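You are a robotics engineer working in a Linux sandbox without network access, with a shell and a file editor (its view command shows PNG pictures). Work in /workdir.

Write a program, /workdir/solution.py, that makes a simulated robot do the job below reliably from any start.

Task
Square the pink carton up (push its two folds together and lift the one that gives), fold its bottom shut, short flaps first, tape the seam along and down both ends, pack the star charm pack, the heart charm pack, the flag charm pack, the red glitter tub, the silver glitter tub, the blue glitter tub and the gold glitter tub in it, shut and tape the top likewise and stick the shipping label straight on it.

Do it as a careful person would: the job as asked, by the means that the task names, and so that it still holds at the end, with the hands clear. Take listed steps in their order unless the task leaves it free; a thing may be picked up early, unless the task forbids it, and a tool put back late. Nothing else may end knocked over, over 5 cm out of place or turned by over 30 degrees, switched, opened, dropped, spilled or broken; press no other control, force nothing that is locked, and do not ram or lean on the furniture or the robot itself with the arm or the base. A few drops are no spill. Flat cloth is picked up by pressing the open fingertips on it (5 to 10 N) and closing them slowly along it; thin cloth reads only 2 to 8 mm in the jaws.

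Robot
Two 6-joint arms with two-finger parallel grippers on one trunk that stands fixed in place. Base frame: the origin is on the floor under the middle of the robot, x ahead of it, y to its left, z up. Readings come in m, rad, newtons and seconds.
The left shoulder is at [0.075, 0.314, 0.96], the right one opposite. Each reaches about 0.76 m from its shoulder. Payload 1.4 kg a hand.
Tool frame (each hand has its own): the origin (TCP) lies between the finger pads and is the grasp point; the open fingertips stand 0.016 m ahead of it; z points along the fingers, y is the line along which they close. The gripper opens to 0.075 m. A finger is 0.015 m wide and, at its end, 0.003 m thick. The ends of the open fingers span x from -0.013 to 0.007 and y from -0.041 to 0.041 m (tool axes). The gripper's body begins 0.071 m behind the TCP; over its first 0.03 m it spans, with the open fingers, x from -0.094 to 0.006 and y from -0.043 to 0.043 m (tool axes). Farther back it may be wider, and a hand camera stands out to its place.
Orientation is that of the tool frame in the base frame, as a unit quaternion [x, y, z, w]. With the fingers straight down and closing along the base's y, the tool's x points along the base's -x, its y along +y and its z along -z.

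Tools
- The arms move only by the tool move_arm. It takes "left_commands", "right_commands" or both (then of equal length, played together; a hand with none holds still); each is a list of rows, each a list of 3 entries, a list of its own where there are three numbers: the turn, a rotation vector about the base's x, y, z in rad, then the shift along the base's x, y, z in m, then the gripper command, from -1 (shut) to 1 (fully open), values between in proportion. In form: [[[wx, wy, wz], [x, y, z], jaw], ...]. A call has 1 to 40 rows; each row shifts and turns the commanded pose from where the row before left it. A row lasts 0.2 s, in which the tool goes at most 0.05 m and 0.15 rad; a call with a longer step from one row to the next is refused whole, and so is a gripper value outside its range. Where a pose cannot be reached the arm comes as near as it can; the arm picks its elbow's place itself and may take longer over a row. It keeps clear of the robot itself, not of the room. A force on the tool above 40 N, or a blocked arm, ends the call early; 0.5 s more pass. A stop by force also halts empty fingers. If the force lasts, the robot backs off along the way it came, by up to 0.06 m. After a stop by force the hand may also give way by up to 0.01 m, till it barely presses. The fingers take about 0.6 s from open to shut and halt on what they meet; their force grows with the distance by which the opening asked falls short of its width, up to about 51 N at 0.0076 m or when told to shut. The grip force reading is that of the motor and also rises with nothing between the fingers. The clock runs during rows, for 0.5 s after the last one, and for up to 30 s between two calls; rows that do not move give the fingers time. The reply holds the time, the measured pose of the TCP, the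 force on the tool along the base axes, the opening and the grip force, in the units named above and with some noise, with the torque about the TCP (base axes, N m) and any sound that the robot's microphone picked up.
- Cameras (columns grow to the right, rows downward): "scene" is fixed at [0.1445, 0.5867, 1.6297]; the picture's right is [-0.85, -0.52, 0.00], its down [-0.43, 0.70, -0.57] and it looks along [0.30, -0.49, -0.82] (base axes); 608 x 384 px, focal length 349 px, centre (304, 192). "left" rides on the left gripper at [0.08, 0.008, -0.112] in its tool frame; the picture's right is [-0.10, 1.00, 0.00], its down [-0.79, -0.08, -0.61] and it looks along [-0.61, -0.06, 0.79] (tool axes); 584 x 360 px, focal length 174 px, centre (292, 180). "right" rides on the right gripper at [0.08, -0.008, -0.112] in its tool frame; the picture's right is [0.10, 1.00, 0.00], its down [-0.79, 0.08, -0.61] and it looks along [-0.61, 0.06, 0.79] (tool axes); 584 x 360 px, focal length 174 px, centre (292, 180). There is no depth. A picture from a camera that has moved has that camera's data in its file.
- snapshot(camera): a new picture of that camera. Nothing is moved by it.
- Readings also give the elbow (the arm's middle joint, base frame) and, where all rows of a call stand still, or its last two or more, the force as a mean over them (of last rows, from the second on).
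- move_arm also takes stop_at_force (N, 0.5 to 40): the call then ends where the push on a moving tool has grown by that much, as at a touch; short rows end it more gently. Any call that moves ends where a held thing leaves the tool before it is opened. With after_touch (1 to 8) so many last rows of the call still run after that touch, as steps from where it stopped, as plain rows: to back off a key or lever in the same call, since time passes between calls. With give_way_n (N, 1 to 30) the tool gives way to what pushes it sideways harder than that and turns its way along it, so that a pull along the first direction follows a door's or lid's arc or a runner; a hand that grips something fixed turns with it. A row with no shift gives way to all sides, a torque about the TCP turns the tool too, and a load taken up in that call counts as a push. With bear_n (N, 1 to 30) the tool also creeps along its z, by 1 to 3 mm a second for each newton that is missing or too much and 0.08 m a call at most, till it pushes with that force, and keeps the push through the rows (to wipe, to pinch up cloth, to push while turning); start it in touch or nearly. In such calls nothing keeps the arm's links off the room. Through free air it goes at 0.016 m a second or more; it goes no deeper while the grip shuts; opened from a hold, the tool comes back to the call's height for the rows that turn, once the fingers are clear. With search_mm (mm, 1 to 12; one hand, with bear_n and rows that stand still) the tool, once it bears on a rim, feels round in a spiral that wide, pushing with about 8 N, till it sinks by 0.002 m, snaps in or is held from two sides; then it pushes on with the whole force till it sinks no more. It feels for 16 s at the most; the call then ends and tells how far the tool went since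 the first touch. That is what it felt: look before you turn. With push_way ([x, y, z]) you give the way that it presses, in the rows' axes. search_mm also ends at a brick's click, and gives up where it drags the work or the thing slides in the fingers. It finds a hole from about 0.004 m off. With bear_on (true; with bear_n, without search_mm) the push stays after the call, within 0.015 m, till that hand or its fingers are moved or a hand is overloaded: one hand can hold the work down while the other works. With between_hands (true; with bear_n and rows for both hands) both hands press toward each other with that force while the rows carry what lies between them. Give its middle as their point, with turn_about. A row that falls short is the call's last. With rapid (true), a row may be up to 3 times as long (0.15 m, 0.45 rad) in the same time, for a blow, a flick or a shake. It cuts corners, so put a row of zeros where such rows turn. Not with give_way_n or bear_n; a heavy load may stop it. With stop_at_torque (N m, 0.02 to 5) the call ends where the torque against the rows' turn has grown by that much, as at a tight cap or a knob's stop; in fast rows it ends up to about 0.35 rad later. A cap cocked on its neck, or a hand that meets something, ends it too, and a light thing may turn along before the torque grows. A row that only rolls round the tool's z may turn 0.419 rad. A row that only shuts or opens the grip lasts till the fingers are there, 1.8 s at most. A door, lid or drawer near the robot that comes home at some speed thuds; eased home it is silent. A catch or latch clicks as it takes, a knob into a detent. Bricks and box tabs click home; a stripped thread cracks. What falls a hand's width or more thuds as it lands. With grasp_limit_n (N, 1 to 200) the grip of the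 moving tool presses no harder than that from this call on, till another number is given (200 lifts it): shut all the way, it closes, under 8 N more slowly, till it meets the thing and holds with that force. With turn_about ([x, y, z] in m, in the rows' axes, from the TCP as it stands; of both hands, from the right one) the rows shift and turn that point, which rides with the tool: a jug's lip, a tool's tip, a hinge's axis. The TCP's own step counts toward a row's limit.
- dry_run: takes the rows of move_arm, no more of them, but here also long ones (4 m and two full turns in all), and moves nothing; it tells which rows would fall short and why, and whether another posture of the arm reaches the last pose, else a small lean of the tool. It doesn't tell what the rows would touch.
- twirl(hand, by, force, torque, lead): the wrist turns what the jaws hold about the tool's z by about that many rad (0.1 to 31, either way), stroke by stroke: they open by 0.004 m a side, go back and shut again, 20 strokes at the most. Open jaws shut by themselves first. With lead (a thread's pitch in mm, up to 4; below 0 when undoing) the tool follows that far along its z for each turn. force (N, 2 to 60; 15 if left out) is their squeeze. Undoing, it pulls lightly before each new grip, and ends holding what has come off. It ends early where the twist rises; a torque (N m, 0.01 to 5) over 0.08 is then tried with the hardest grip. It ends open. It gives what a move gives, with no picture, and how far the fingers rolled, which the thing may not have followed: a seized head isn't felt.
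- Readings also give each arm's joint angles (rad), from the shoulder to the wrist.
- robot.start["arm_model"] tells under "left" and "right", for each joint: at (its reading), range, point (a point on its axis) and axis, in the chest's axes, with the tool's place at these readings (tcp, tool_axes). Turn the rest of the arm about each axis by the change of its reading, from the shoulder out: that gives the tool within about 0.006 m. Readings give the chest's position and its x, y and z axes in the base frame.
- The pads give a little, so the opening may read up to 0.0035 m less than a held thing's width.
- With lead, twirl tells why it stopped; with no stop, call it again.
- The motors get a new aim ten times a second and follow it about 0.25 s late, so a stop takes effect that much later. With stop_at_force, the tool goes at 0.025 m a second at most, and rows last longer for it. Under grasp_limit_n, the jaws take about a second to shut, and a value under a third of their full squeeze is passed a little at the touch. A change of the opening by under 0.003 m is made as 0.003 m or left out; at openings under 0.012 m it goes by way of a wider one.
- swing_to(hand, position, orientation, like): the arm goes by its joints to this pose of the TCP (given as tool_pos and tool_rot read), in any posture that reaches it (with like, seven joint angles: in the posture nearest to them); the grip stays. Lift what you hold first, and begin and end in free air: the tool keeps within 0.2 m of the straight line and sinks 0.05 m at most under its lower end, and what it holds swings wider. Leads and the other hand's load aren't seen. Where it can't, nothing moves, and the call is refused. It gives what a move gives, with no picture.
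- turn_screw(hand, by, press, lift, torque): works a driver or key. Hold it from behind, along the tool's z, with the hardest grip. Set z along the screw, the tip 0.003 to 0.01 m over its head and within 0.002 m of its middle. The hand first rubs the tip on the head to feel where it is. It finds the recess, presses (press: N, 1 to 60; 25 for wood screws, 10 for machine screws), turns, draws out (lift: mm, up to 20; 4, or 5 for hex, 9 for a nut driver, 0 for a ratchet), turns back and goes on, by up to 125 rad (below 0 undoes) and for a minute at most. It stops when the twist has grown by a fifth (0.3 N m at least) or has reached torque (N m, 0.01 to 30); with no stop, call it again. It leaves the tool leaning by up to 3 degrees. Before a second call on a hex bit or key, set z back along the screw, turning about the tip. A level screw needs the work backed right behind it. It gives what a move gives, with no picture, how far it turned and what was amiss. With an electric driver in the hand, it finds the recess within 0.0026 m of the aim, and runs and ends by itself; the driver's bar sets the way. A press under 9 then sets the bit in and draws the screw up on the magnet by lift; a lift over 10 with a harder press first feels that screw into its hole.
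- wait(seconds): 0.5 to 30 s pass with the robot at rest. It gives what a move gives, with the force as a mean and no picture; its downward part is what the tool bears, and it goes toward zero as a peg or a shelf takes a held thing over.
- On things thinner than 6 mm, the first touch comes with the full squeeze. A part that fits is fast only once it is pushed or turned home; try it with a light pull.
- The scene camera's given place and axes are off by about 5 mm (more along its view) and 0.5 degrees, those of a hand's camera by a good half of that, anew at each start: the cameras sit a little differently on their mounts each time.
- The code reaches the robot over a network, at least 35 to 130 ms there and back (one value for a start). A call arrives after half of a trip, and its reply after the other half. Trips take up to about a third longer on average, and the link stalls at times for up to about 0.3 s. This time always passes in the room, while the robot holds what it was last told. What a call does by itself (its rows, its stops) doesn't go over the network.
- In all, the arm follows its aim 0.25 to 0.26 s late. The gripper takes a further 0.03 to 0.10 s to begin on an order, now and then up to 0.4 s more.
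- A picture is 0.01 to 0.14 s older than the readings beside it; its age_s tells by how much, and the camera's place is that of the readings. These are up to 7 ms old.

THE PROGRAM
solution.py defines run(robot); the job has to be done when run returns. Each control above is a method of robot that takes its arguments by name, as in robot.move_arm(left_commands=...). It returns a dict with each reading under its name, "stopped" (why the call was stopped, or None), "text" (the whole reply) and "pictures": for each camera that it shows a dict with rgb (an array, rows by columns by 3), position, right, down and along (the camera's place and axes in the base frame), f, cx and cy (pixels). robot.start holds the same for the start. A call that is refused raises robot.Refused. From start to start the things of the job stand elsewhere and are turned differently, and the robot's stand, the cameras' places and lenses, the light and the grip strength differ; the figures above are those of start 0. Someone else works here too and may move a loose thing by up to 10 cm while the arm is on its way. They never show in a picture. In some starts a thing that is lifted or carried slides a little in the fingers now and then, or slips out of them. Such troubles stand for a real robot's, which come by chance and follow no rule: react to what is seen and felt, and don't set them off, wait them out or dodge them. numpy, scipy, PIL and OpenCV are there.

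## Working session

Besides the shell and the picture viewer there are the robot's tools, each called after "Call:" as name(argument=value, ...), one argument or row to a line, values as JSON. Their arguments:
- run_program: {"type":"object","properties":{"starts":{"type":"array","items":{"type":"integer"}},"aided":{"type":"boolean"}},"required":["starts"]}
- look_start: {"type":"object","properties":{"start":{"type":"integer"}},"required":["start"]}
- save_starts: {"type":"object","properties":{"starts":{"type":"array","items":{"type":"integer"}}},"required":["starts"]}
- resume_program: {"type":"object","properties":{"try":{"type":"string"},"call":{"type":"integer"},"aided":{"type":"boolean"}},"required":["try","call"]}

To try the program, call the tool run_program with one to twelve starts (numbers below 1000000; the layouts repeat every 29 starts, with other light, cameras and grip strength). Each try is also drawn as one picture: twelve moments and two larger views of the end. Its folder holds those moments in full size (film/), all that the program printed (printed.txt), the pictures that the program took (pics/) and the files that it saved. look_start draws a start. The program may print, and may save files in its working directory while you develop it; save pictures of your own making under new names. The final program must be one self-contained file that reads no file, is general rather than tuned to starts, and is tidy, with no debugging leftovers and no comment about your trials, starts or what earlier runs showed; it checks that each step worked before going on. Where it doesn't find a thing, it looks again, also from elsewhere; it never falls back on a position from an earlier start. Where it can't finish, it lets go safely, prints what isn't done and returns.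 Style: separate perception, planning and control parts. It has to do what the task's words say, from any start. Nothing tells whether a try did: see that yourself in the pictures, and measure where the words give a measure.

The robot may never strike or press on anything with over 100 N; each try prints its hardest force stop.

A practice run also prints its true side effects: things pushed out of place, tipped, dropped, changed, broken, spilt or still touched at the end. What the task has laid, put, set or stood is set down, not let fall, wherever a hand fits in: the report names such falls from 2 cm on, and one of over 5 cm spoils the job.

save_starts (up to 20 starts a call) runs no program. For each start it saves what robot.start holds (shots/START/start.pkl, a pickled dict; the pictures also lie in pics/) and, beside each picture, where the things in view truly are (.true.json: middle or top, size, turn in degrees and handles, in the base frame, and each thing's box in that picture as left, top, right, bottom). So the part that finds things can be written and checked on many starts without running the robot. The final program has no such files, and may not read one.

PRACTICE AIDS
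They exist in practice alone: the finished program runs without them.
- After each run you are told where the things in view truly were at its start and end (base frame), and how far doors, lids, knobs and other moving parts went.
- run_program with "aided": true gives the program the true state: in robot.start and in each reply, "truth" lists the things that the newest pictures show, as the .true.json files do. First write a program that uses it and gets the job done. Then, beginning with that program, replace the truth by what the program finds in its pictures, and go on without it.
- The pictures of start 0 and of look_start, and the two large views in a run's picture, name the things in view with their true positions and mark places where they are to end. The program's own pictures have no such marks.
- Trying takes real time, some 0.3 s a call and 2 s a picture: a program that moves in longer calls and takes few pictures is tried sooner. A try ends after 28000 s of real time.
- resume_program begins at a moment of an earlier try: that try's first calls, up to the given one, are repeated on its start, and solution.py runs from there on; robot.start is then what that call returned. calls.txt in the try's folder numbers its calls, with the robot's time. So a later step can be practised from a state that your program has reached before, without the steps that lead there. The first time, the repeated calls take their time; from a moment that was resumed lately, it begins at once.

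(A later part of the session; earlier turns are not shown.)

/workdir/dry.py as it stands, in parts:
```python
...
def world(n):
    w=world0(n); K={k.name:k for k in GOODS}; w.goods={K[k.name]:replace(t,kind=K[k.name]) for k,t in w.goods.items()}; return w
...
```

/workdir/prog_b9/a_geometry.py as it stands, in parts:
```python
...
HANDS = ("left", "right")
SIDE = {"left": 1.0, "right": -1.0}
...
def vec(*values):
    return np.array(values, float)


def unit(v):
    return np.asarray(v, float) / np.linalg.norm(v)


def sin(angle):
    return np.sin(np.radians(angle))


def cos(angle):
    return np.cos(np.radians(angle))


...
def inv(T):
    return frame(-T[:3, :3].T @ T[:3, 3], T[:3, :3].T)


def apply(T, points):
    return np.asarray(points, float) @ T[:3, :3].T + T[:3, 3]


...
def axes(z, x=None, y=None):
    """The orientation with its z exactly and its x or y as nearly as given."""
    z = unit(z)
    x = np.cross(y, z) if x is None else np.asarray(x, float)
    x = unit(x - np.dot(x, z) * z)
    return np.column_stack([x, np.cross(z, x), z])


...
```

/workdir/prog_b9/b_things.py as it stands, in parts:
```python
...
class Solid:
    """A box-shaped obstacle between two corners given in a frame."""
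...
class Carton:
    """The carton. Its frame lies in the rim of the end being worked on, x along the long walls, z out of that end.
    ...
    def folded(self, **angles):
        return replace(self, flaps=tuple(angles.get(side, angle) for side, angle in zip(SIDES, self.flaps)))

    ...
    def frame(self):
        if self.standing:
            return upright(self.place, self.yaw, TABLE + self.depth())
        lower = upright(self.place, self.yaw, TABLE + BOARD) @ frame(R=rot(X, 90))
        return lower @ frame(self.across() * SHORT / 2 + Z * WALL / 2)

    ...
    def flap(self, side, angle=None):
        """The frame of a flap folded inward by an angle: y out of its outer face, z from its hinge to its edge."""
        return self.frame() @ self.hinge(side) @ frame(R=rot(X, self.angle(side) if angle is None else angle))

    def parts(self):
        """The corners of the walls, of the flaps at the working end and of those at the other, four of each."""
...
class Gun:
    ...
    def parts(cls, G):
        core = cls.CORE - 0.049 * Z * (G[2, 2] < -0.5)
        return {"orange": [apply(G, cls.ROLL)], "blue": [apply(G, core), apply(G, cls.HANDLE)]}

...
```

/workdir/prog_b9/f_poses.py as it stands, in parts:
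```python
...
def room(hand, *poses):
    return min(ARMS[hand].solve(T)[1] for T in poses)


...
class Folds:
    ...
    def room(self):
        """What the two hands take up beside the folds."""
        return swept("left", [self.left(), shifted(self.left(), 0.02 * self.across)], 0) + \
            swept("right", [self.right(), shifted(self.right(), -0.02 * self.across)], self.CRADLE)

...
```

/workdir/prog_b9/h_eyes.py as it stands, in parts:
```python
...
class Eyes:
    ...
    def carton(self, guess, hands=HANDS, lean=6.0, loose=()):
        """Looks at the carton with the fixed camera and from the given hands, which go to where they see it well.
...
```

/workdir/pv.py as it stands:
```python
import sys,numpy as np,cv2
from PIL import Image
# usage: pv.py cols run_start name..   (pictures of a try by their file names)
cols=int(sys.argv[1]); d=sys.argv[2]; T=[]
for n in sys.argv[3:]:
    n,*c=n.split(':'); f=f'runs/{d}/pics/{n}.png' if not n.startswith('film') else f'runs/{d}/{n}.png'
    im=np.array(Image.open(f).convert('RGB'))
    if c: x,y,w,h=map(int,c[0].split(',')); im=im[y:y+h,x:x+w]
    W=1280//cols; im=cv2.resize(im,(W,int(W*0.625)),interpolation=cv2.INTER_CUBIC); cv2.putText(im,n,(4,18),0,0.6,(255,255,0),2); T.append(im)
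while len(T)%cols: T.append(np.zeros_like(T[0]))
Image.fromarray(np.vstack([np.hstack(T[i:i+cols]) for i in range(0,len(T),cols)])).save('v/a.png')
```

View /workdir/v/a.png

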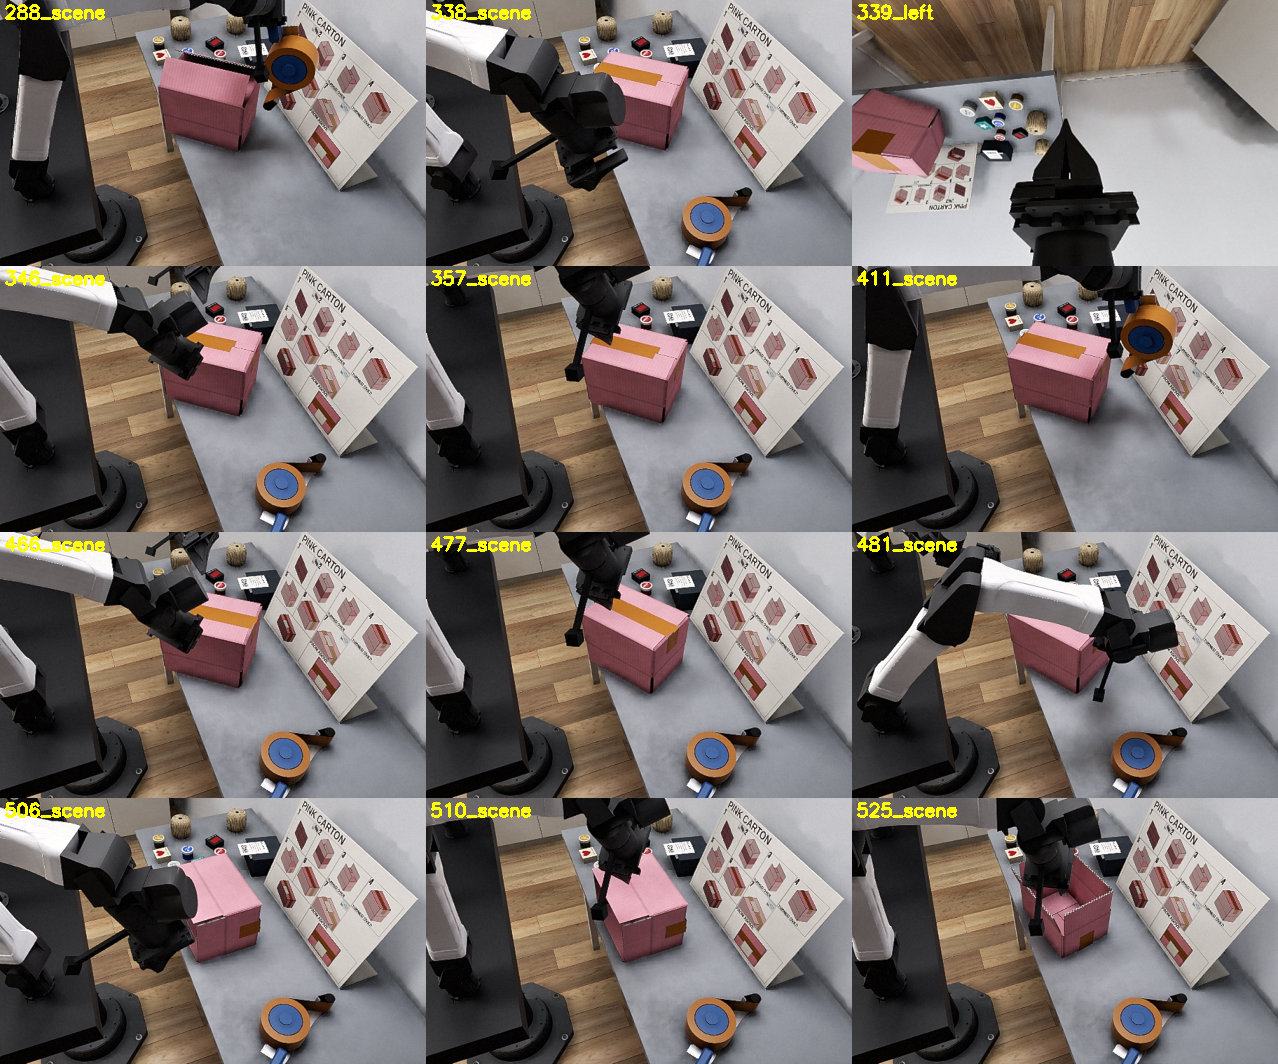

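```bash
cd /workdir && for d in runs/071_start* runs/064_start* runs/061_start*; do echo -n "$(basename $d): "; grep -o "ftf=[-0-9.]*" $d/printed.txt | uniq | head -12 | tr '\n' ' ' | sed 's/ftf=//g'; echo; done; grep -n "class Pinch" -A45 prog/f_poses.py; grep -n "class FlapGrip" -A24 prog/f_poses.py;  grep -n "def flaring" -A14 prog/f_poses.py
```

```text
071_start101: 32 50 90 
071_start103: 32 51 90 
071_start106: 32 52 90 
071_start107: 32 50 90 
071_start112: 32 50 90 
071_start114: 32 51 90 
071_start87: 33 52 90 
071_start89: 32 50 90 
071_start90: 32 52 90 
071_start91: 33 50 90 
071_start95: 32 50 90 
071_start97: 32 51 90 
064_start31: 3 5 6 8 7 4 14 30 44 58 71 40 
064_start33: 4 14 30 44 45 60 71 40 39 38 32 33 
064_start34: 14 30 44 45 58 70 41 40 38 32 34 41 
064_start39: 6 7 10 12 11 9 14 30 44 45 59 70 
064_start40: 14 29 44 58 70 40 38 32 38 53 67 79 
064_start44: 15 30 44 45 58 70 40 39 38 32 33 41 
064_start45: 4 3 14 31 44 45 59 72 40 39 33 36 
064_start47: 4 14 30 44 45 58 71 40 39 38 37 32 
064_start50: 
064_start52: 3 6 8 11 12 9 6 3 14 30 44 59 
064_start53: 3 4 6 7 6 15 30 44 45 59 71 40 
064_start54: 6 11 10 5 14 30 44 45 58 71 40 39 
061_start11: 4 3 14 30 44 58 71 40 39 38 37 32 
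061_start12: 3 4 3 4 5 6 4 14 30 44 45 59 
061_start13: 14 30 44 58 71 40 39 38 37 36 33 36 
061_start15: 6 7 8 10 12 13 12 10 8 7 6 5 
061_start17: 3 4 5 3 14 29 43 44 58 71 39 38 
061_start18: 3 4 3 14 30 44 59 70 40 39 38 36 
061_start21: 
061_start23: 14 30 44 45 60 71 40 39 38 33 34 46 
061_start24: 
061_start26: 14 30 44 45 59 71 40 39 38 33 36 43 
061_start5: 
061_start6: 4 3 14 30 44 45 59 71 40 39 38 33 
630:class Pinch:
631-    """Both hands' shut fingertips on opposite walls of the carton that stands bottom up: on its sides or on its ends.
632-
633-    On the ends the tips lie on with their whole edge, whose friction is enough to tilt the lifted carton.
634-    """
635-
636-    CARRIED = 46.0
637-
638-    def __init__(self, ends):
639-        self.ends = ends
640-        self.normals = {hand: SIDE[hand] * (-X if ends else Y) for hand in HANDS}
641-        middle, half = (vec(0, -0.004, -0.038), LONG / 2) if ends else (vec(-0.055, 0, -0.02), SHORT / 2)
642-        self.middle, self.half = middle, half + BOARD
643-
644-    def facing(self, hand, yaw, tilt):
645-        if self.ends:
646-            lean = 42 if hand == "left" else np.interp(yaw, [-85, -55], [38, 27])
647-            return pointing(yaw + 90, np.interp(tilt, [0, self.CARRIED, 90], [58, 58 - self.CARRIED, 28]), -SIDE[hand] * lean)
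648-        if hand == "left":
649-            return pointing(yaw, 55, np.interp(yaw, [-58, -20], [-17, -38]), -45)
650-        return pointing(yaw, np.interp(yaw, [-58, -20], [-10, 25]), 32, 20)
651-
652-    def poses(self, carton, out=0.0, tilt=0.0, lift=0.0):
653-        """The hands' poses and outward normals, with the carton tilted away from the robot on its farther lower edge."""
654-        edge = frame((0, SHORT / 2 + BOARD, -carton.depth()))
655-        F = shifted(carton.frame() @ edge @ frame(R=rot(X, -tilt)) @ inv(edge), lift * Z)
656-        return {hand: (touching(apply(F, self.middle + (self.half + out) * normal), F[:3, :3] @ normal,
657-                                self.facing(hand, carton.yaw, tilt)), F[:3, :3] @ normal) for hand, normal in self.normals.items()}
658-
659-
660-def flaring(carton, hand, angle, off=0.0):
661-    """A hand's shut fingertips on the inner face of the short flap at its own side, and the push that bends it out."""
662-    side = "near" if hand == "left" else "far"
663-
664-    def pose(pitch, F):
665-        point = apply(F, (0, -BOARD / 2 - off, 0.06)) - 0.01 * hinge_axes(carton, side)[1]
666-        return touching(point, -F[:3, 1], pointing(carton.yaw + 90 - 25 * (hand == "left"), pitch))
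667-
668-    pitch = least_pitch(hand, lambda pitch: shifted(pose(pitch, carton.flap(side, 15)), 0.045 * Z), 27 if hand == "left" else 15)
669-    F = carton.flap(side, angle)
670-    return pose(pitch, F), F[:3, 1] * (0 if off else 1 - 0.06 * angle)
671-
672-
673-class Stowage:
674-    """How the goods lie in the carton, in one layer, and how the right hand gets them there between the walls.
675-
528:class FlapGrip:
529-    """The left hand gripping the long flap at its side by the near end; the hand lies flatter where it has far to reach."""
530-
531-    def __init__(self, carton):
532-        self.lean = least_pitch("left", lambda lean: self.pose(carton, carton.angle("left"), 0.06, lean), 66, 0.28)
533-        self.within_reach = room("left", self.pose(carton, carton.angle("left"), 0.06)) > 0.2
534-
535-    def pose(self, carton, angle, off=0.0, lean=None):
536-        F, along, lean = carton.flap("left", angle), carton.frame()[:3, 0], lean or self.lean
537-        return frame(apply(F, (0.05 + off) * Z) - (0.088 + 0.3 * off) * along, axes(sin(lean) * along - cos(lean) * F[:3, 2], x=-along))
538-
539-
540-def flap_push(carton, side, angle, rest):
541-    """The force that holds a long flap at an angle against the spring of its crease."""
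542-    return -carton.flap(side, angle)[:3, 1] * np.clip(0.17 * (angle - rest), 0, 0.06 * max(angle, 0) + 1.2)
543-
544-
545-def least_pitch(hand, pose, lowest, enough=0.22):
546-    """The least pitch, from the lowest on, at which a hand has room in pose(pitch)."""
547-    return next((pitch for pitch in np.arange(lowest, lowest + 24, 1.5) if room(hand, pose(pitch)) > enough), lowest + 24)
548-
549-
550-def pressing(carton, side, angle, out=0.0, rise=0.0):
551-    """A hand's shut fingertips on the long flap at its own side."""
552-    def pose(pitch):
660:def flaring(carton, hand, angle, off=0.0):
661-    """A hand's shut fingertips on the inner face of the short flap at its own side, and the push that bends it out."""
662-    side = "near" if hand == "left" else "far"
663-
664-    def pose(pitch, F):
665-        point = apply(F, (0, -BOARD / 2 - off, 0.06)) - 0.01 * hinge_axes(carton, side)[1]
666-        return touching(point, -F[:3, 1], pointing(carton.yaw + 90 - 25 * (hand == "left"), pitch))
667-
668-    pitch = least_pitch(hand, lambda pitch: shifted(pose(pitch, carton.flap(side, 15)), 0.045 * Z), 27 if hand == "left" else 15)
669-    F = carton.flap(side, angle)
670-    return pose(pitch, F), F[:3, 1] * (0 if off else 1 - 0.06 * angle)
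671-
672-
673-class Stowage:
674-    """How the goods lie in the carton, in one layer, and how the right hand gets them there between the walls.
```

```bash
cd /workdir && for r in 064_start39 064_start52 061_start15 064_start31; do echo == $r; grep -n "ftf=[0-9]\{1,2\}\b" runs/$r/printed.txt | awk 'NR<=14' | sed -E "s/ [lrfb]bf=(90|89|88|87)//g" | cut -c1-230; done
```

```text
== 064_start39
173:[344] fold_long_flaps:205 l(509,-116,932) e(1,3,-2) F(4,-1,12) w0 r(438,-206,990) e(-3,-2,-2) F(-4,-1,0) w0 | C(567,-92,866) y141 t90 bw=92 ftf=6 lw=88 rw=88
174:[345] fold_long_flaps:205 l(509,-116,932) e(2,3,-2) F(-3,5,9) w0 r(449,-191,989) e(-2,0,0) F(-6,-3,-1) w0 | C(568,-91,866) y141 t90 bbf=13 bw=92 ftf=7 lw=88 rw=88
175:[346] fold_long_flaps:205 l(512,-113,931) e(4,6,-3) F(2,2,11) w0 r(455,-180,975) e(-7,-2,-4) F(-7,-5,1) w0 | C(571,-87,865) y141 t90 bbf=23 bw=92 ftf=10 lw=88 rw=88
176:[347] fold_long_flaps:205 l(513,-111,931) e(6,8,-3) F(-4,5,9) w0 r(465,-170,966) e(-4,0,0) F(-8,-4,4) w0 | C(573,-85,865) y141 t89 bbf=38 bw=92 ftf=12 lw=88 rw=88
177:[348] fold_long_flaps:205 l(513,-111,931) e(6,8,-3) F(-1,4,9) w0 r(471,-164,957) e(-1,3,3) F(-4,-2,8) w0 | C(573,-85,865) y141 t89 bbf=54 bw=92 ftf=12 lw=88 rw=88
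178:[349] fold_long_flaps:205 l(513,-112,931) e(5,7,-3) F(-4,4,10) w0 r(474,-162,948) e(1,4,5) F(-2,-1,8) w0 | C(572,-86,865) y141 t89 bbf=68 bw=92 ftf=11 lw=88 rw=88
179:[350] fold_long_flaps:205 l(512,-113,931) e(4,6,-3) F(-4,4,8) w0 r(474,-163,933) e(1,2,0) F(-2,0,6) w0 | C(569,-89,866) y141 t90 bw=92 ftf=9 lw=88 rw=88
529:[1006] tuck:156 l(551,-60,893) e(-1,-4,0) F(3,-3,5) w3 | C(584,-141,793) y-78 t90 btf=-16 bw=90 ftf=14 ltf=103 rtf=102
530:[1007] tuck:156 l(540,-61,887) e(0,-3,0) F(1,-1,6) w3 | C(585,-142,792) y-78 t90 btf=-16 bw=90 ftf=30 ltf=103 rtf=102
531:[1008] tuck:156 l(528,-61,879) e(-2,0,0) F(3,-3,4) w3 | C(584,-139,793) y-77 t90 btf=-16 bw=90 ftf=44 ltf=103 rtf=103
532:[1010] tuck:158 r(477,-144,967) e(5,2,-4) F(1,1,-2) w75 | C(588,-137,794) y-77 t91 btf=-16 ftf=45 ltf=87 lw=90 rtf=86
533:[1014] tuck:161 l(522,-62,869) e(-1,0,-2) F(-1,1,6) w2 | C(587,-138,792) y-78 t90 btf=-16 ftf=59 ltf=88 lw=90
534:[1015] tuck:161 l(518,-66,860) e(0,-3,-1) F(0,1,6) w2 | C(588,-140,792) y-78 t90 btf=-16 ftf=70 ltf=88 lw=90
535:[1016] tuck:163 l(536,-62,884) e(2,-2,0) F(0,-1,0) w2 | C(589,-140,792) y-77 t90 btf=-16 ftf=40 ltf=86 lw=90
== 064_start52
173:[302] fold_long_flaps:201 l(506,-122,941) e(1,-1,0) F(-4,3,4) w0 r(424,-228,990) e(3,0,1) F(2,0,1) w0 | C(559,-103,866) y142 t90 bbf=-11 bw=93 fbf=82 ftf=3 lw=87 rw=87
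174:[302] fold_long_flaps:201 l(506,-120,932) e(1,1,-1) F(2,-4,10) w0 r(421,-227,989) e(0,1,0) F(4,0,2) w0 | C(558,-100,866) y142 t90 bbf=-13 bw=93 ftf=3 lw=87 rw=87
175:[304] fold_long_flaps:205 l(506,-119,931) e(1,2,-2) F(4,-3,11) w0 r(433,-207,990) e(-6,-1,-3) F(-5,-2,0) w0 | C(561,-97,866) y142 t90 bw=93 ftf=6 lw=87 rw=87
176:[304] fold_long_flaps:205 l(507,-118,931) e(1,3,-2) F(-1,2,9) w0 r(445,-193,986) e(-5,0,-3) F(-6,-3,0) w0 | C(562,-95,866) y142 t90 bbf=16 bw=93 ftf=8 lw=87 rw=87
177:[305] fold_long_flaps:205 l(510,-115,930) e(4,6,-3) F(-2,6,8) w0 r(456,-181,979) e(-4,0,-1) F(-7,-5,2) w0 | C(566,-91,865) y142 t89 bbf=27 bw=93 ftf=11 lw=87 rw=87
178:[306] fold_long_flaps:205 l(510,-114,931) e(5,7,-3) F(5,-1,12) w0 r(465,-170,969) e(-1,3,2) F(-7,-3,4) w0 | C(566,-90,865) y142 t89 bbf=44 bw=93 ftf=12 lw=87 rw=87
179:[307] fold_long_flaps:205 l(510,-114,931) e(5,7,-3) F(1,2,10) w0 r(470,-164,959) e(1,4,5) F(-2,-1,8) w0 | C(566,-90,865) y142 t89 bbf=57 bw=93 ftf=12 lw=87 rw=87
180:[308] fold_long_flaps:205 l(508,-116,931) e(3,5,-3) F(-3,3,9) w0 r(472,-164,946) e(2,3,3) F(-1,1,8) w0 | C(564,-93,866) y142 t90 bbf=74 bw=93 ftf=9 lw=87 rw=87
181:[309] fold_long_flaps:205 l(507,-118,931) e(2,3,-3) F(-4,3,8) w0 r(471,-166,934) e(1,1,1) F(-1,2,6) w0 | C(561,-97,866) y142 t90 btf=5 bw=92 ftf=6 lw=88 rw=88
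571:[935] grip:35 l(561,-45,893) e(-1,-2,-1) F(3,-1,-1) w2 | C(582,-129,792) y-78 t90 btf=-16 ftf=3 ltf=65 lw=90 rtf=63
572:[936] tuck:151 r(468,-127,876) e(-3,2,2) F(0,0,2) w75 | C(582,-129,792) y-78 t90 btf=-16 bw=90 ftf=3 ltf=65 lw=90 rtf=63
573:[938] tuck:153 r(470,-128,855) e(-2,5,1) F(-2,4,5) w75 | C(582,-130,792) y-78 t90 btf=-16 bw=90 ftf=3 ltf=66 lw=90 rtf=74
574:[938] tuck:153 r(470,-130,841) e(-3,5,-1) F(-2,4,4) w75 | C(582,-132,793) y-78 t90 btf=-16 bw=90 ftf=3 ltf=83 lw=90 rtf=86
575:[940] tuck:153 r(470,-134,828) e(-2,0,-2) F(-3,4,5) w75 | C(582,-133,793) y-78 t90 btf=-16 bw=90 ftf=3 ltf=102 lw=90 rtf=98
== 061_start15
277:[407] fold_long_flaps:198 l(557,1,971) e(-7,4,-10) F(7,-3,0) w0 r(496,-140,994) e(-5,1,2) F(0,-1,2) w0 | C(603,10,866) y153 t90 bbf=6 bw=91 fbf=52 ftf=6 lw=89 rbf=86 rw=89
278:[408] fold_long_flaps:200 l(563,-12,975) e(3,-2,3) F(7,-3,2) w0 r(506,-129,992) e(1,1,0) F(-2,-2,0) w0 | C(603,10,866) y153 t90 bbf=6 bw=91 fbf=52 ftf=6 lw=89 rbf=86 rw=89
279:[409] fold_long_flaps:200 l(566,-13,979) e(5,-3,8) F(-6,3,-2) w0 r(511,-122,993) e(2,1,1) F(-7,-2,-2) w0 | C(603,11,866) y153 t90 bbf=6 bw=91 fbf=52 ftf=6 lw=89 rbf=86 rw=89
280:[410] fold_long_flaps:200 l(561,-15,967) e(2,-2,3) F(-6,3,-1) w0 r(513,-120,993) e(2,0,1) F(-6,-1,-1) w0 | C(604,13,866) y153 t89 bbf=6 bw=91 fbf=54 ftf=6 lw=89 rbf=86 rw=89
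281:[411] fold_long_flaps:200 l(558,-22,952) e(1,-3,0) F(-4,3,0) w0 r(514,-121,993) e(3,-1,1) F(-7,-1,-2) w0 | C(604,13,866) y153 t90 bbf=7 bw=91 fbf=70 ftf=7 lw=89 rw=89
282:[412] fold_long_flaps:200 l(557,-21,938) e(0,0,-2) F(-4,1,2) w0 r(513,-120,993) e(2,0,1) F(2,0,1) w0 | C(602,16,866) y153 t90 bbf=7 bw=91 fbf=84 ftf=8 lw=89 rw=89
283:[413] fold_long_flaps:200 l(556,-18,932) e(-1,2,-2) F(-3,0,4) w0 r(512,-120,993) e(1,0,0) F(0,0,0) w0 | C(603,17,866) y153 t90 bbf=7 bw=91 ftf=8 lw=89 rw=89
284:[414] fold_long_flaps:204 l(555,-20,930) e(-1,1,-4) F(-6,3,6) w0 r(515,-105,987) e(-4,-1,-2) F(-7,-2,-2) w0 | C(603,19,866) y153 t90 bbf=14 bw=91 ftf=10 lw=89 rw=89
285:[415] fold_long_flaps:204 l(557,-17,930) e(0,4,-4) F(3,1,9) w0 r(523,-91,980) e(-3,-1,0) F(-8,-5,2) w0 | C(605,23,865) y153 t89 bbf=26 bw=91 ftf=12 lw=89 rw=89
286:[416] fold_long_flaps:204 l(557,-17,929) e(0,4,-4) F(-2,3,8) w0 r(529,-79,970) e(-2,2,4) F(-3,-3,8) w0 | C(606,23,865) y153 t89 bbf=42 bw=91 ftf=13 lw=89 rw=89
287:[417] fold_long_flaps:204 l(557,-17,930) e(0,4,-4) F(4,0,11) w0 r(534,-70,957) e(1,6,3) F(-3,0,8) w0 | C(605,23,865) y153 t89 bbf=60 bw=91 ftf=12 lw=89 rw=89
288:[418] fold_long_flaps:204 l(557,-18,930) e(0,3,-4) F(-6,3,5) w0 r(536,-71,945) e(2,3,2) F(-1,0,7) w0 | C(604,20,865) y153 t90 bbf=74 bw=91 ftf=10 lw=89 rw=89
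290:[421] fold_long_flaps:208 l(579,29,996) e(-1,1,-7) F(5,-2,1) w0 r(515,-119,1003) e(4,0,0) F(4,0,0) w0 | C(603,18,866) y153 t90 bbf=45 bw=91 fbf=53 ftf=8 lw=89 rw=89
300:   carton [78, 79, 80] (567,-54) y-27 l1 f(62,48,88,88) a0.71 n199 err(0,-4,1) 0.2 | C(603,18,866) y153 t90 bbf=45 bw=91 fbf=53 ftf=8 rw=89
== 064_start31
202:[327] fold_long_flaps:201 l(453,-115,932) e(0,2,-2) F(1,-2,8) w0 r(372,-224,990) e(0,1,1) F(3,0,1) w0 | C(506,-95,866) y142 t90 bbf=-13 bw=91 ftf=3 lw=89 rw=89
203:[328] fold_long_flaps:205 l(452,-115,931) e(-1,2,-3) F(1,0,10) w0 r(381,-205,990) e(-8,0,-3) F(-5,-2,-1) w0 | C(508,-92,866) y142 t90 bw=91 ftf=5 lw=89 rw=89
204:[329] fold_long_flaps:205 l(453,-114,931) e(0,3,-3) F(-1,3,8) w0 r(396,-191,987) e(-3,1,-2) F(-5,-3,-1) w0 | C(509,-91,866) y142 t90 bbf=16 bw=91 ftf=6 lw=89 rw=89
205:[330] fold_long_flaps:205 l(454,-112,931) e(2,5,-3) F(5,-1,12) w0 r(405,-180,978) e(-5,-1,-1) F(-6,-5,2) w0 | C(511,-89,866) y142 t90 bbf=28 bw=91 ftf=8 lw=89 rw=89
206:[331] fold_long_flaps:205 l(455,-112,931) e(2,5,-3) F(5,0,12) w0 r(414,-169,968) e(-2,2,1) F(-2,-2,6) w0 | C(511,-88,866) y142 t90 bbf=45 bw=91 ftf=8 lw=89 rw=89
207:[332] fold_long_flaps:205 l(455,-112,931) e(2,5,-3) F(2,1,11) w0 r(419,-163,957) e(0,4,3) F(-1,-2,8) w0 | C(511,-88,866) y142 t90 bbf=61 bw=91 ftf=8 lw=89 rw=89
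208:[333] fold_long_flaps:205 l(454,-113,931) e(1,4,-3) F(-2,2,8) w0 r(422,-162,946) e(1,4,3) F(-3,0,7) w0 | C(509,-90,866) y142 t90 bbf=74 bw=91 ftf=7 lw=89 rw=89
628:[1015] grip:35 l(507,-50,894) e(0,0,0) F(2,0,3) w3 | C(526,-138,792) y-81 t90 btf=-16 bw=90 ftf=4 ltf=63 lw=90 rtf=63
629:[1016] tuck:151 r(409,-133,875) e(-4,-1,0) F(-1,-1,2) w74 | C(526,-138,792) y-81 t90 btf=-16 bw=90 ftf=4 ltf=63 lw=90 rtf=63
630:[1018] tuck:153 r(414,-132,855) e(-1,5,1) F(-2,3,3) w74 | C(526,-139,792) y-81 t90 btf=-16 bw=90 ftf=4 ltf=68 lw=90 rtf=75
631:[1019] tuck:153 r(414,-136,842) e(-1,4,-1) F(-2,6,4) w74 | C(526,-141,792) y-80 t90 btf=-16 bw=90 ftf=4 ltf=84 lw=90 rtf=87
632:[1020] tuck:153 r(414,-139,830) e(-1,0,0) F(-1,5,5) w74 | C(526,-141,792) y-80 t90 btf=-16 bw=90 ftf=4 ltf=100 lw=90 rtf=98
633:[1021] tuck:153 r(414,-140,830) e(0,-1,-1) F(-4,3,3) w74 | C(526,-141,792) y-80 t90 btf=-16 bw=90 ftf=4 ltf=100 lw=90 rtf=98
634:[1022] tuck:156 l(496,-54,893) e(0,-3,1) F(3,-3,4) w3 | C(526,-141,793) y-80 t90 btf=-16 bw=90 ftf=14 ltf=101 lw=90 rtf=99
```

```bash
cd /workdir; python3 pv.py 3 077_start166 725_left 728_right 747_left 759_left 762_right 771_right; for r in 064_start39 064_start52 064_start31 061_start15 061_start12; do echo == $r; grep "fold_short_flaps:1[34]" runs/$r/printed.txt | tail -14 | head -8 | sed -E "s/ [lrfb]bf=(90|89|88|87)//g" | cut -c1-200; done; sed -n 95,157p prog/f_poses.py
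```

```text
== 064_start39
[291] fold_short_flaps:142 l(510,-40,995) e(-2,0,-5) F(7,-5,2) w0 r(526,-306,1002) e(2,-3,0) F(-6,0,-3) w0 | 
[974] fold_short_flaps:137 l(497,14,905) e(3,-3,3) F(-4,4,0) w0 r(548,-318,897) e(3,-2,-3) F(8,-2,0) w0 | 
[975] fold_short_flaps:140 l(501,-3,913) e(3,1,0) F(-4,4,0) w0 r(539,-292,913) e(-2,1,-1) F(2,-2,-1) w0 | 
[976] fold_short_flaps:140 l(503,-19,916) e(2,2,-1) F(-4,6,0) w0 r(536,-276,919) e(-2,0,0) F(7,-4,0) w0 | 
[976] fold_short_flaps:140 l(503,-34,913) e(-1,4,-4) F(-6,6,0) w0 r(534,-258,921) e(0,0,3) F(6,-2,1) w0 | 
[977] fold_short_flaps:140 l(508,-56,911) e(0,0,-1) F(-6,6,-1) w0 r(528,-240,914) e(-2,0,1) F(7,-3,1) w0 | 
[978] fold_short_flaps:140 l(511,-72,901) e(0,0,0) F(-4,6,2) w0 r(526,-225,903) e(-1,0,0) F(5,-3,3) w0 | 
[979] fold_short_flaps:140 l(513,-81,891) e(-1,2,3) F(-6,7,2) w0 r(525,-213,889) e(-1,0,0) F(3,-1,3) w0 | 
== 064_start52
[252] fold_short_flaps:142 l(500,-35,993) e(-3,2,-7) F(6,-5,1) w0 r(521,-302,1003) e(2,-2,1) F(-6,1,-3) w0 | 
[911] fold_short_flaps:137 l(499,21,908) e(7,-4,6) F(-4,3,1) w0 r(545,-304,899) e(-2,1,-4) F(6,-1,0) w0 | 
[912] fold_short_flaps:140 l(499,6,914) e(3,1,2) F(-3,4,0) w0 r(542,-282,913) e(0,1,-1) F(7,-2,0) w0 | 
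[912] fold_short_flaps:140 l(500,-9,916) e(0,3,-1) F(-4,5,-1) w0 r(539,-268,919) e(0,-1,0) F(6,-2,0) w0 | 
[913] fold_short_flaps:140 l(501,-26,914) e(-3,4,-3) F(-5,5,-1) w0 r(536,-250,919) e(1,-2,1) F(6,-1,2) w0 | 
[914] fold_short_flaps:140 l(506,-47,912) e(-1,0,1) F(-3,5,1) w0 r(530,-231,914) e(-1,0,1) F(6,-2,1) w0 | 
[915] fold_short_flaps:140 l(509,-63,901) e(-1,0,0) F(-6,8,0) w0 r(528,-217,904) e(-1,-1,1) F(5,-2,3) w0 | 
[916] fold_short_flaps:140 l(511,-75,888) e(-1,0,0) F(-6,6,2) w0 r(525,-205,889) e(0,-1,0) F(5,-3,3) w0 | 
== 064_start31
[273] fold_short_flaps:142 l(473,-37,997) e(0,1,-3) F(4,-5,2) w0 r(482,-305,1003) e(1,-3,1) F(-5,1,-2) w0 | 
[991] fold_short_flaps:137 l(442,16,907) e(2,-2,3) F(-5,3,0) w0 r(487,-315,896) e(0,-1,-3) F(5,-2,1) w0 | 
[992] fold_short_flaps:140 l(445,0,913) e(2,0,1) F(-4,4,0) w0 r(485,-289,914) e(2,0,0) F(6,-2,0) w0 | 
[992] fold_short_flaps:140 l(447,-14,916) e(1,3,-1) F(-3,5,-1) w0 r(479,-273,918) e(0,0,0) F(5,-3,0) w0 | 
[993] fold_short_flaps:140 l(448,-33,915) e(-2,2,-2) F(-4,6,-1) w0 r(475,-255,919) e(-1,-1,0) F(5,-1,1) w0 | 
[994] fold_short_flaps:140 l(454,-52,912) e(1,1,1) F(-4,5,0) w0 r(470,-238,913) e(-2,0,0) F(5,-3,2) w0 | 
[995] fold_short_flaps:140 l(457,-67,903) e(1,1,2) F(-5,7,2) w0 r(468,-223,903) e(-2,-1,0) F(4,-3,2) w0 | 
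[996] fold_short_flaps:140 l(459,-81,889) e(1,-1,1) F(-2,4,4) w0 r(466,-210,890) e(-1,-1,1) F(1,-3,3) w0 | 
== 061_start15
[282] fold_short_flaps:137 l(543,-73,994) e(0,-1,1) F(-1,2,1) w0 r(524,-285,997) e(0,0,2) F(0,0,2) w0 | 
[283] fold_short_flaps:140 l(540,-88,986) e(0,-1,1) F(7,-5,3) w0 r(526,-269,987) e(0,0,1) F(-2,-2,2) w0 | 
[284] fold_short_flaps:140 l(538,-100,980) e(2,3,6) F(0,2,2) w0 r(529,-257,979) e(0,-1,1) F(0,-2,6) w0 | 
[284] fold_short_flaps:140 l(539,-116,969) e(4,-2,7) F(-6,8,-1) w0 r(534,-245,966) e(3,-2,3) F(-6,-3,5) w0 | 
[285] fold_short_flaps:140 l(541,-125,956) e(8,-3,8) F(-5,7,1) w0 r(538,-238,953) e(5,-2,5) F(-2,-5,10) w0 | 
[287] fold_short_flaps:140 l(537,-131,937) e(4,-6,5) F(-6,5,1) w0 r(535,-234,931) e(2,-1,-2) F(-6,-3,4) w0 | 
[288] fold_short_flaps:140 l(533,-129,920) e(0,-4,3) F(-5,6,3) w0 r(532,-234,916) e(-1,0,-2) F(-1,-4,3) w0 | 
[289] fold_short_flaps:140 l(531,-124,902) e(-4,-3,1) F(-6,5,4) w0 r(531,-234,901) e(-1,4,-1) F(0,0,1) w0 | 
== 061_start12
[283] fold_short_flaps:142 l(494,-42,997) e(-1,2,-3) F(6,-5,2) w0 r(490,-308,1003) e(1,-1,1) F(-5,2,-3) w0 | 
[847] fold_short_flaps:137 l(453,7,903) e(4,-3,1) F(-3,2,0) w0 r(503,-326,897) e(4,-2,-3) F(-1,0,-2) w0 | 
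[848] fold_short_flaps:140 l(457,-10,912) e(4,0,0) F(-3,5,0) w0 r(495,-300,917) e(1,-1,3) F(5,-1,0) w0 | 
[848] fold_short_flaps:140 l(457,-25,916) e(1,2,-2) F(-3,4,1) w0 r(490,-284,919) e(0,-2,0) F(6,-3,2) w0 | 
[849] fold_short_flaps:140 l(457,-43,915) e(-3,2,-2) F(-3,6,0) w0 r(487,-264,917) e(0,1,-2) F(6,-2,0) w0 | 
[850] fold_short_flaps:140 l(461,-62,913) e(-2,0,1) F(-4,7,0) w0 r(480,-249,912) e(-3,-2,-2) F(5,-2,0) w0 | 
[851] fold_short_flaps:140 l(465,-79,902) e(-1,-1,0) F(-7,6,1) w0 r(478,-233,903) e(-2,-2,-1) F(5,-4,2) w0 | 
[852] fold_short_flaps:140 l(468,-90,888) e(-1,0,0) F(-6,7,3) w0 r(477,-220,890) e(-1,-1,1) F(0,-4,2) w0 | 

def fingertips(T, opening):
    """Small obstacles that keep the fingertips from where they are in a pose."""
    return [Solid(T @ frame(TIP + side * opening / 2 * Y), [-0.002] * 3, [0.002] * 3) for side in (1, -1)]


def merit(hand, poses, solids, opening, enough=0.012):
    """How comfortable poses are: 1 when they are well within reach and clear of the solids, under 0 when they are not.

    Down to BRUSHING, only the generous wrapping of the hand is in the way, not the hand itself.
    """
    reach = room(hand, *poses) / 0.25 - 0.2
    if reach < 0:
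        return reach - 10
    free = min(clearance(spheres_at(hand, T, opening), solids) for T in poses) / enough + 0.4
    return min(reach, 1) * np.interp(free, [0, 1, 2.5], [0, 0.93, 1]) if free > 0 else free


def eye(target, distance, R):
    """The pose in which a hand's camera sees a point from a distance, clear of its own fingers."""
    return frame(np.asarray(target) - R @ (vec(0.08, 0, -0.112) + distance * vec(-sin(12), 0, cos(12))), R)


def vantage(hand, carton, solids):
    """A pose from which a hand sees the whole carton from its own side."""
    target = np.vstack(carton.parts()).mean(0)
    options = [eye(target, distance, pointing(-SIDE[hand] * yaw, pitch))
               for distance in (0.38, 0.42, 0.34) for pitch in (35, 45, 25) for yaw in (60, 50, 70, 40)]
    return max(options, key=lambda T: merit(hand, [T], solids, 0.075, 0.02))


def past_far_end(carton, solids):
    """A pose from which the right hand sees the far wall of the shut carton."""
    target = apply(carton.frame(), (LONG / 2 + 0.08, 0, -0.03))
    options = [eye(target, distance, pointing(yaw, pitch, -20)) for yaw in (90, 80, 70) for distance in (0.21, 0.25) for pitch in (35, 45, 25)]
    return max(options, key=lambda T: min(merit("right", [T], solids, 0.075, 0.02), 0.8))


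def overhead(place, solids):
    """The hand, and its pose, that sees a place on the table best from nearly straight above."""
    options = [(hand, eye(vec(*place, TABLE), 0.25, pointing(-SIDE[hand] * yaw, pitch)))
               for pitch in (12, 22, 32, 42) for hand in HANDS for yaw in (15, 45, -15, -35)]
    return max(options, key=lambda option: min(merit(option[0], option[1:], solids, 0.075), 0.6))


def over_carton(hand, carton, solids):
    """A pose from which a hand sees the floor of the open carton."""
    options = [eye(vec(*carton.place, TABLE), distance, pointing(-SIDE[hand] * yaw, pitch))
               for distance in (0.38, 0.35) for pitch in (5, 12, 20) for yaw in (12, 40, 70)]
    return max(options, key=lambda T: merit(hand, [T], solids, 0.075))


def first_in_reach(hand, *poses):
    """The first of the poses that a hand reaches with some room, else the one that it comes nearest to."""
    return max(poses, key=lambda T: min(room(hand, T), 0.08))


def drawn_in(hand, T):
    """A pose in free air, brought a little nearer to the shoulder if it is at the very end of the arm's reach."""
    inward = unit(ARMS[hand].base - backed(T, 0.2)[:3, 3])
    return next((pose for pose in (shifted(T, way * inward) for way in (0, 0.006, 0.012, 0.018)) if room(hand, pose) > 0.1), T)
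```

View /workdir/v/a.png

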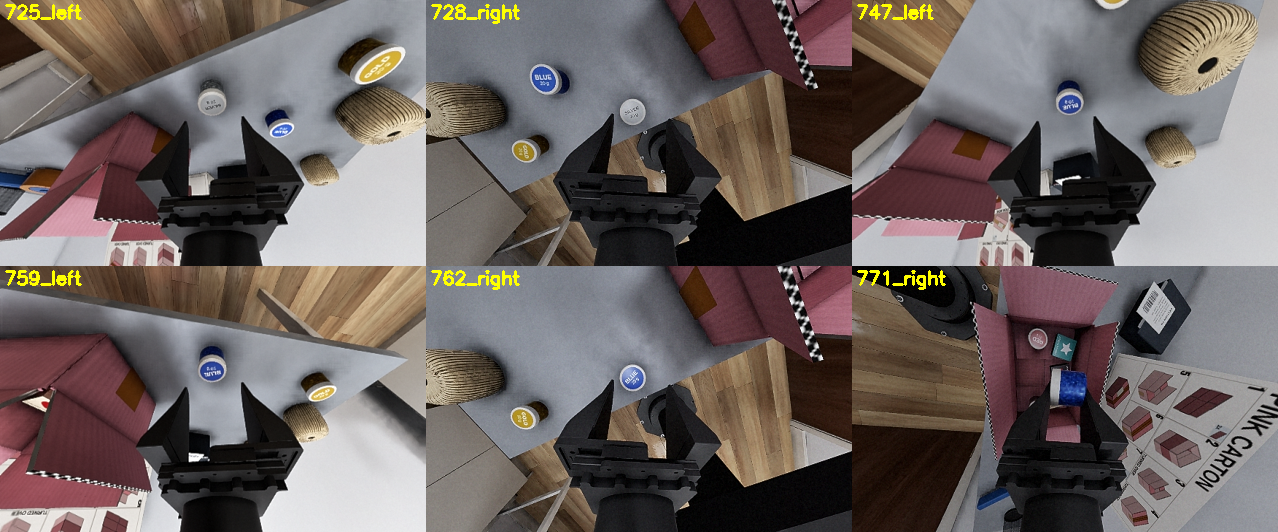

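```bash
cd /workdir && cat > t87.py <<'E'
from dry import *
sc=world(137)
def pose(carton,hand,angle,lean,t,off=0,twist=0):
    F,along=carton.flap("left",angle),SIDE[hand]*carton.frame()[:3,0]
    R=axes(sin(lean)*along-cos(lean)*F[:3,2],x=-along)
    return frame(apply(F,(0.055+off)*Z)-t*along,R)
for x,yaw in ((0.45,-82),(0.51,-80),(0.54,-95),(0.565,-105),(0.53,-70)):
    c=Carton(vec(x,-0.14),yaw,0.0,floored=True).folded(near=-8,far=-8,left=3,right=-17)
    P=[]
    for part in c.parts()[:8]:
        F=frame(part[0],np.column_stack([unit(part[k]-part[0]) for k in (4,2,1)])); p=apply(inv(F),part); P.append(Solid(F,p.min(0),p.max(0)))
    for hand in HANDS:
        for t in (0,0.03,0.06):
            print(x,yaw,hand,t,' '.join('%d:%.2f'%(lean,room(hand,pose(c,hand,3,lean,t,0.05),pose(c,hand,3,lean,t),pose(c,hand,-20,lean,t))) for lean in (10,20,30,40,50,60,70)))
E
OMP_NUM_THREADS=1 python3 t87.py; grep -n "def flap" -A12 prog/b_things.py; grep -n "def hinge_axes" -A8 prog/f_poses.py; grep -n "def stood" -A10 prog/*.py;  grep -n "def loose" -A8 prog/b_things.py; grep -n "def standing_grip" -A10 prog/f_poses.py
```

```text
0.45 -82 left 0 10:-1.83 20:-1.52 30:-1.20 40:-0.88 50:-0.55 60:-0.23 70:0.46
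0.45 -82 left 0.03 10:-1.62 20:-1.33 30:-1.03 40:-0.73 50:-0.42 60:-0.11 70:0.55
0.45 -82 left 0.06 10:-1.43 20:-1.16 30:-0.88 40:-0.59 50:-0.30 60:0.33 70:0.51
0.45 -82 right 0 10:-0.81 20:-0.76 30:-0.70 40:-0.63 50:-0.57 60:-0.51 70:-0.48
0.45 -82 right 0.03 10:-0.77 20:-0.73 30:-0.69 40:-0.65 50:-0.60 60:-0.57 70:-0.56
0.45 -82 right 0.06 10:-0.75 20:-0.73 30:-0.70 40:-0.68 50:-0.65 60:-0.63 70:-0.64
0.51 -80 left 0 10:-2.31 20:-1.99 30:-1.65 40:-1.31 50:-0.96 60:-0.62 70:-0.31
0.51 -80 left 0.03 10:-2.09 20:-1.79 30:-1.47 40:-1.15 50:-0.82 60:-0.49 70:-0.18
0.51 -80 left 0.06 10:-1.89 20:-1.60 30:-1.31 40:-1.00 50:-0.69 60:-0.37 70:0.13
0.51 -80 right 0 10:-1.34 20:-1.30 30:-1.25 40:-1.20 50:-1.15 60:-1.11 70:-1.08
0.51 -80 right 0.03 10:-1.31 20:-1.29 30:-1.26 40:-1.23 50:-1.20 60:-1.17 70:-1.17
0.51 -80 right 0.06 10:-1.29 20:-1.29 30:-1.28 40:-1.27 50:-1.25 60:-1.24 70:-1.25
0.54 -95 left 0 10:-2.91 20:-2.66 30:-2.40 40:-2.12 50:-1.83 60:-1.50 70:-1.14
0.54 -95 left 0.03 10:-2.74 20:-2.51 30:-2.27 40:-2.02 50:-1.74 60:-1.44 70:-1.09
0.54 -95 left 0.06 10:-2.58 20:-2.38 30:-2.16 40:-1.92 50:-1.67 60:-1.40 70:-1.07
0.54 -95 right 0 10:-1.53 20:-1.42 30:-1.29 40:-1.16 50:-1.02 60:-0.87 70:-0.72
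0.54 -95 right 0.03 10:-1.45 20:-1.35 30:-1.24 40:-1.13 50:-1.02 60:-0.90 70:-0.79
0.54 -95 right 0.06 10:-1.38 20:-1.30 30:-1.21 40:-1.12 50:-1.03 60:-0.94 70:-0.86
0.565 -105 left 0 10:-3.31 20:-3.13 30:-2.93 40:-2.73 50:-2.51 60:-2.26 70:-1.95
0.565 -105 left 0.03 10:-3.18 20:-3.02 30:-2.85 40:-2.67 50:-2.47 60:-2.25 70:-1.98
0.565 -105 left 0.06 10:-3.07 20:-2.93 30:-2.78 40:-2.62 50:-2.44 60:-2.25 70:-2.03
0.565 -105 right 0 10:-1.67 20:-1.50 30:-1.31 40:-1.12 50:-0.92 60:-0.70 70:-0.43
0.565 -105 right 0.03 10:-1.55 20:-1.40 30:-1.24 40:-1.06 50:-0.89 60:-0.69 70:-0.46
0.565 -105 right 0.06 10:-1.44 20:-1.31 30:-1.17 40:-1.02 50:-0.86 60:-0.70 70:-0.51
0.53 -70 left 0 10:-2.25 20:-1.88 30:-1.51 40:-1.13 50:-0.77 60:-0.43 70:-0.15
0.53 -70 left 0.03 10:-2.00 20:-1.65 30:-1.30 40:-0.94 50:-0.60 60:-0.27 70:0.37
0.53 -70 left 0.06 10:-1.77 20:-1.44 30:-1.11 40:-0.77 50:-0.44 60:-0.12 70:0.62
0.53 -70 right 0 10:-1.54 20:-1.55 30:-1.56 40:-1.56 50:-1.56 60:-1.57 70:-1.59
0.53 -70 right 0.03 10:-1.55 20:-1.58 30:-1.60 40:-1.62 50:-1.64 60:-1.66 70:-1.69
0.53 -70 right 0.06 10:-1.57 20:-1.62 30:-1.66 40:-1.70 50:-1.73 60:-1.77 70:-1.81
105:    def flap(self, side, angle=None):
106-        """The frame of a flap folded inward by an angle: y out of its outer face, z from its hinge to its edge."""
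107-        return self.frame() @ self.hinge(side) @ frame(R=rot(X, self.angle(side) if angle is None else angle))
108-
109-    def parts(self):
110-        """The corners of the walls, of the flaps at the working end and of those at the other, four of each."""
111-        walls, upper, lower, whole = [], [], [], self.frame()
112-        for side, angle in zip(SIDES, self.flaps):
113-            hinge = whole @ self.hinge(side)
114-            half, height = (LONG / 2, WALL) if side in ("left", "right") else (SHORT / 2, WALL - 0.008)
115-            flap = block((SLOT - half, -BOARD / 2, 0), (half - SLOT, BOARD / 2, FLAP))
116-            walls.append(apply(hinge, block((-half, -BOARD / 2, -height), (half, BOARD / 2, 0))))
117-            upper.append(apply(hinge @ frame(R=rot(X, angle)), flap))
486:def hinge_axes(carton, side):
487-    """A wall's outward normal, and the direction along it that leads away from the robot."""
488-    F = carton.flap(side, 0)
489-    return F[:3, 1], F[:3, 0] * np.sign(F[0, 0])
490-
491-
492-def on_flap(carton, side, angle, R, reach, along, out=0.0):
493-    """The shut fingertips on a flap's outer face, so far from its hinge and so far along it."""
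494-    F = carton.flap(side, angle)
prog/f_poses.py:59:    def stood(self, carton):
prog/f_poses.py-60-        """The carton as it is to be stood. Without a floor it creeps away and turns a little while its flaps are folded."""
prog/f_poses.py-61-        place, yaw = (self.bench(), PACKING) if carton.floored else (np.minimum(self.bench(), 0.485), ACROSS + 4.5)
prog/f_poses.py-62-        return Carton(place, yaw, carton.lean, floored=carton.floored).folded(right=-20)
prog/f_poses.py-63-
prog/f_poses.py-64-    def handover(self):
prog/f_poses.py-65-        """The place beside the carton at which the left hand sets goods down for the right one."""
prog/f_poses.py-66-        return vec(max(0.38, self.front + 0.06), 0.085)
prog/f_poses.py-67-
prog/f_poses.py-68-    def working_room(self):
prog/f_poses.py-69-        """What the carton sweeps as it is turned round and over."""
79:    def loose(self):
80-        """The flaps that are in sight and free to spring."""
81-        if not self.standing or min(self.flaps) > 80:
82-            return ()
83-        return HANDS if min(self.angle("near"), self.angle("far")) > 80 else SIDES
84-
85-    def across(self):
86-        return vec(sin(self.lean), cos(self.lean), 0)
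87-
451:def standing_grip(carton, flare, inward, rise):
452-    """The hand on that same flap, now the standing carton's right one."""
453-    hinge = carton.frame() @ frame((0, inward - SHORT / 2 - BOARD / 2, 0.003 + rise))
454-    return hinge @ frame(R=rot(Z, -90) @ rot(Y, 90 + flare)) @ FLAP_GRIP
455-
456-
457-def partway(carton, goal, s):
458-    return replace(carton, place=carton.place + s * (goal.place - carton.place), yaw=carton.yaw + s * (goal.yaw - carton.yaw))
459-
460-
461-def apart(carton, other):
```

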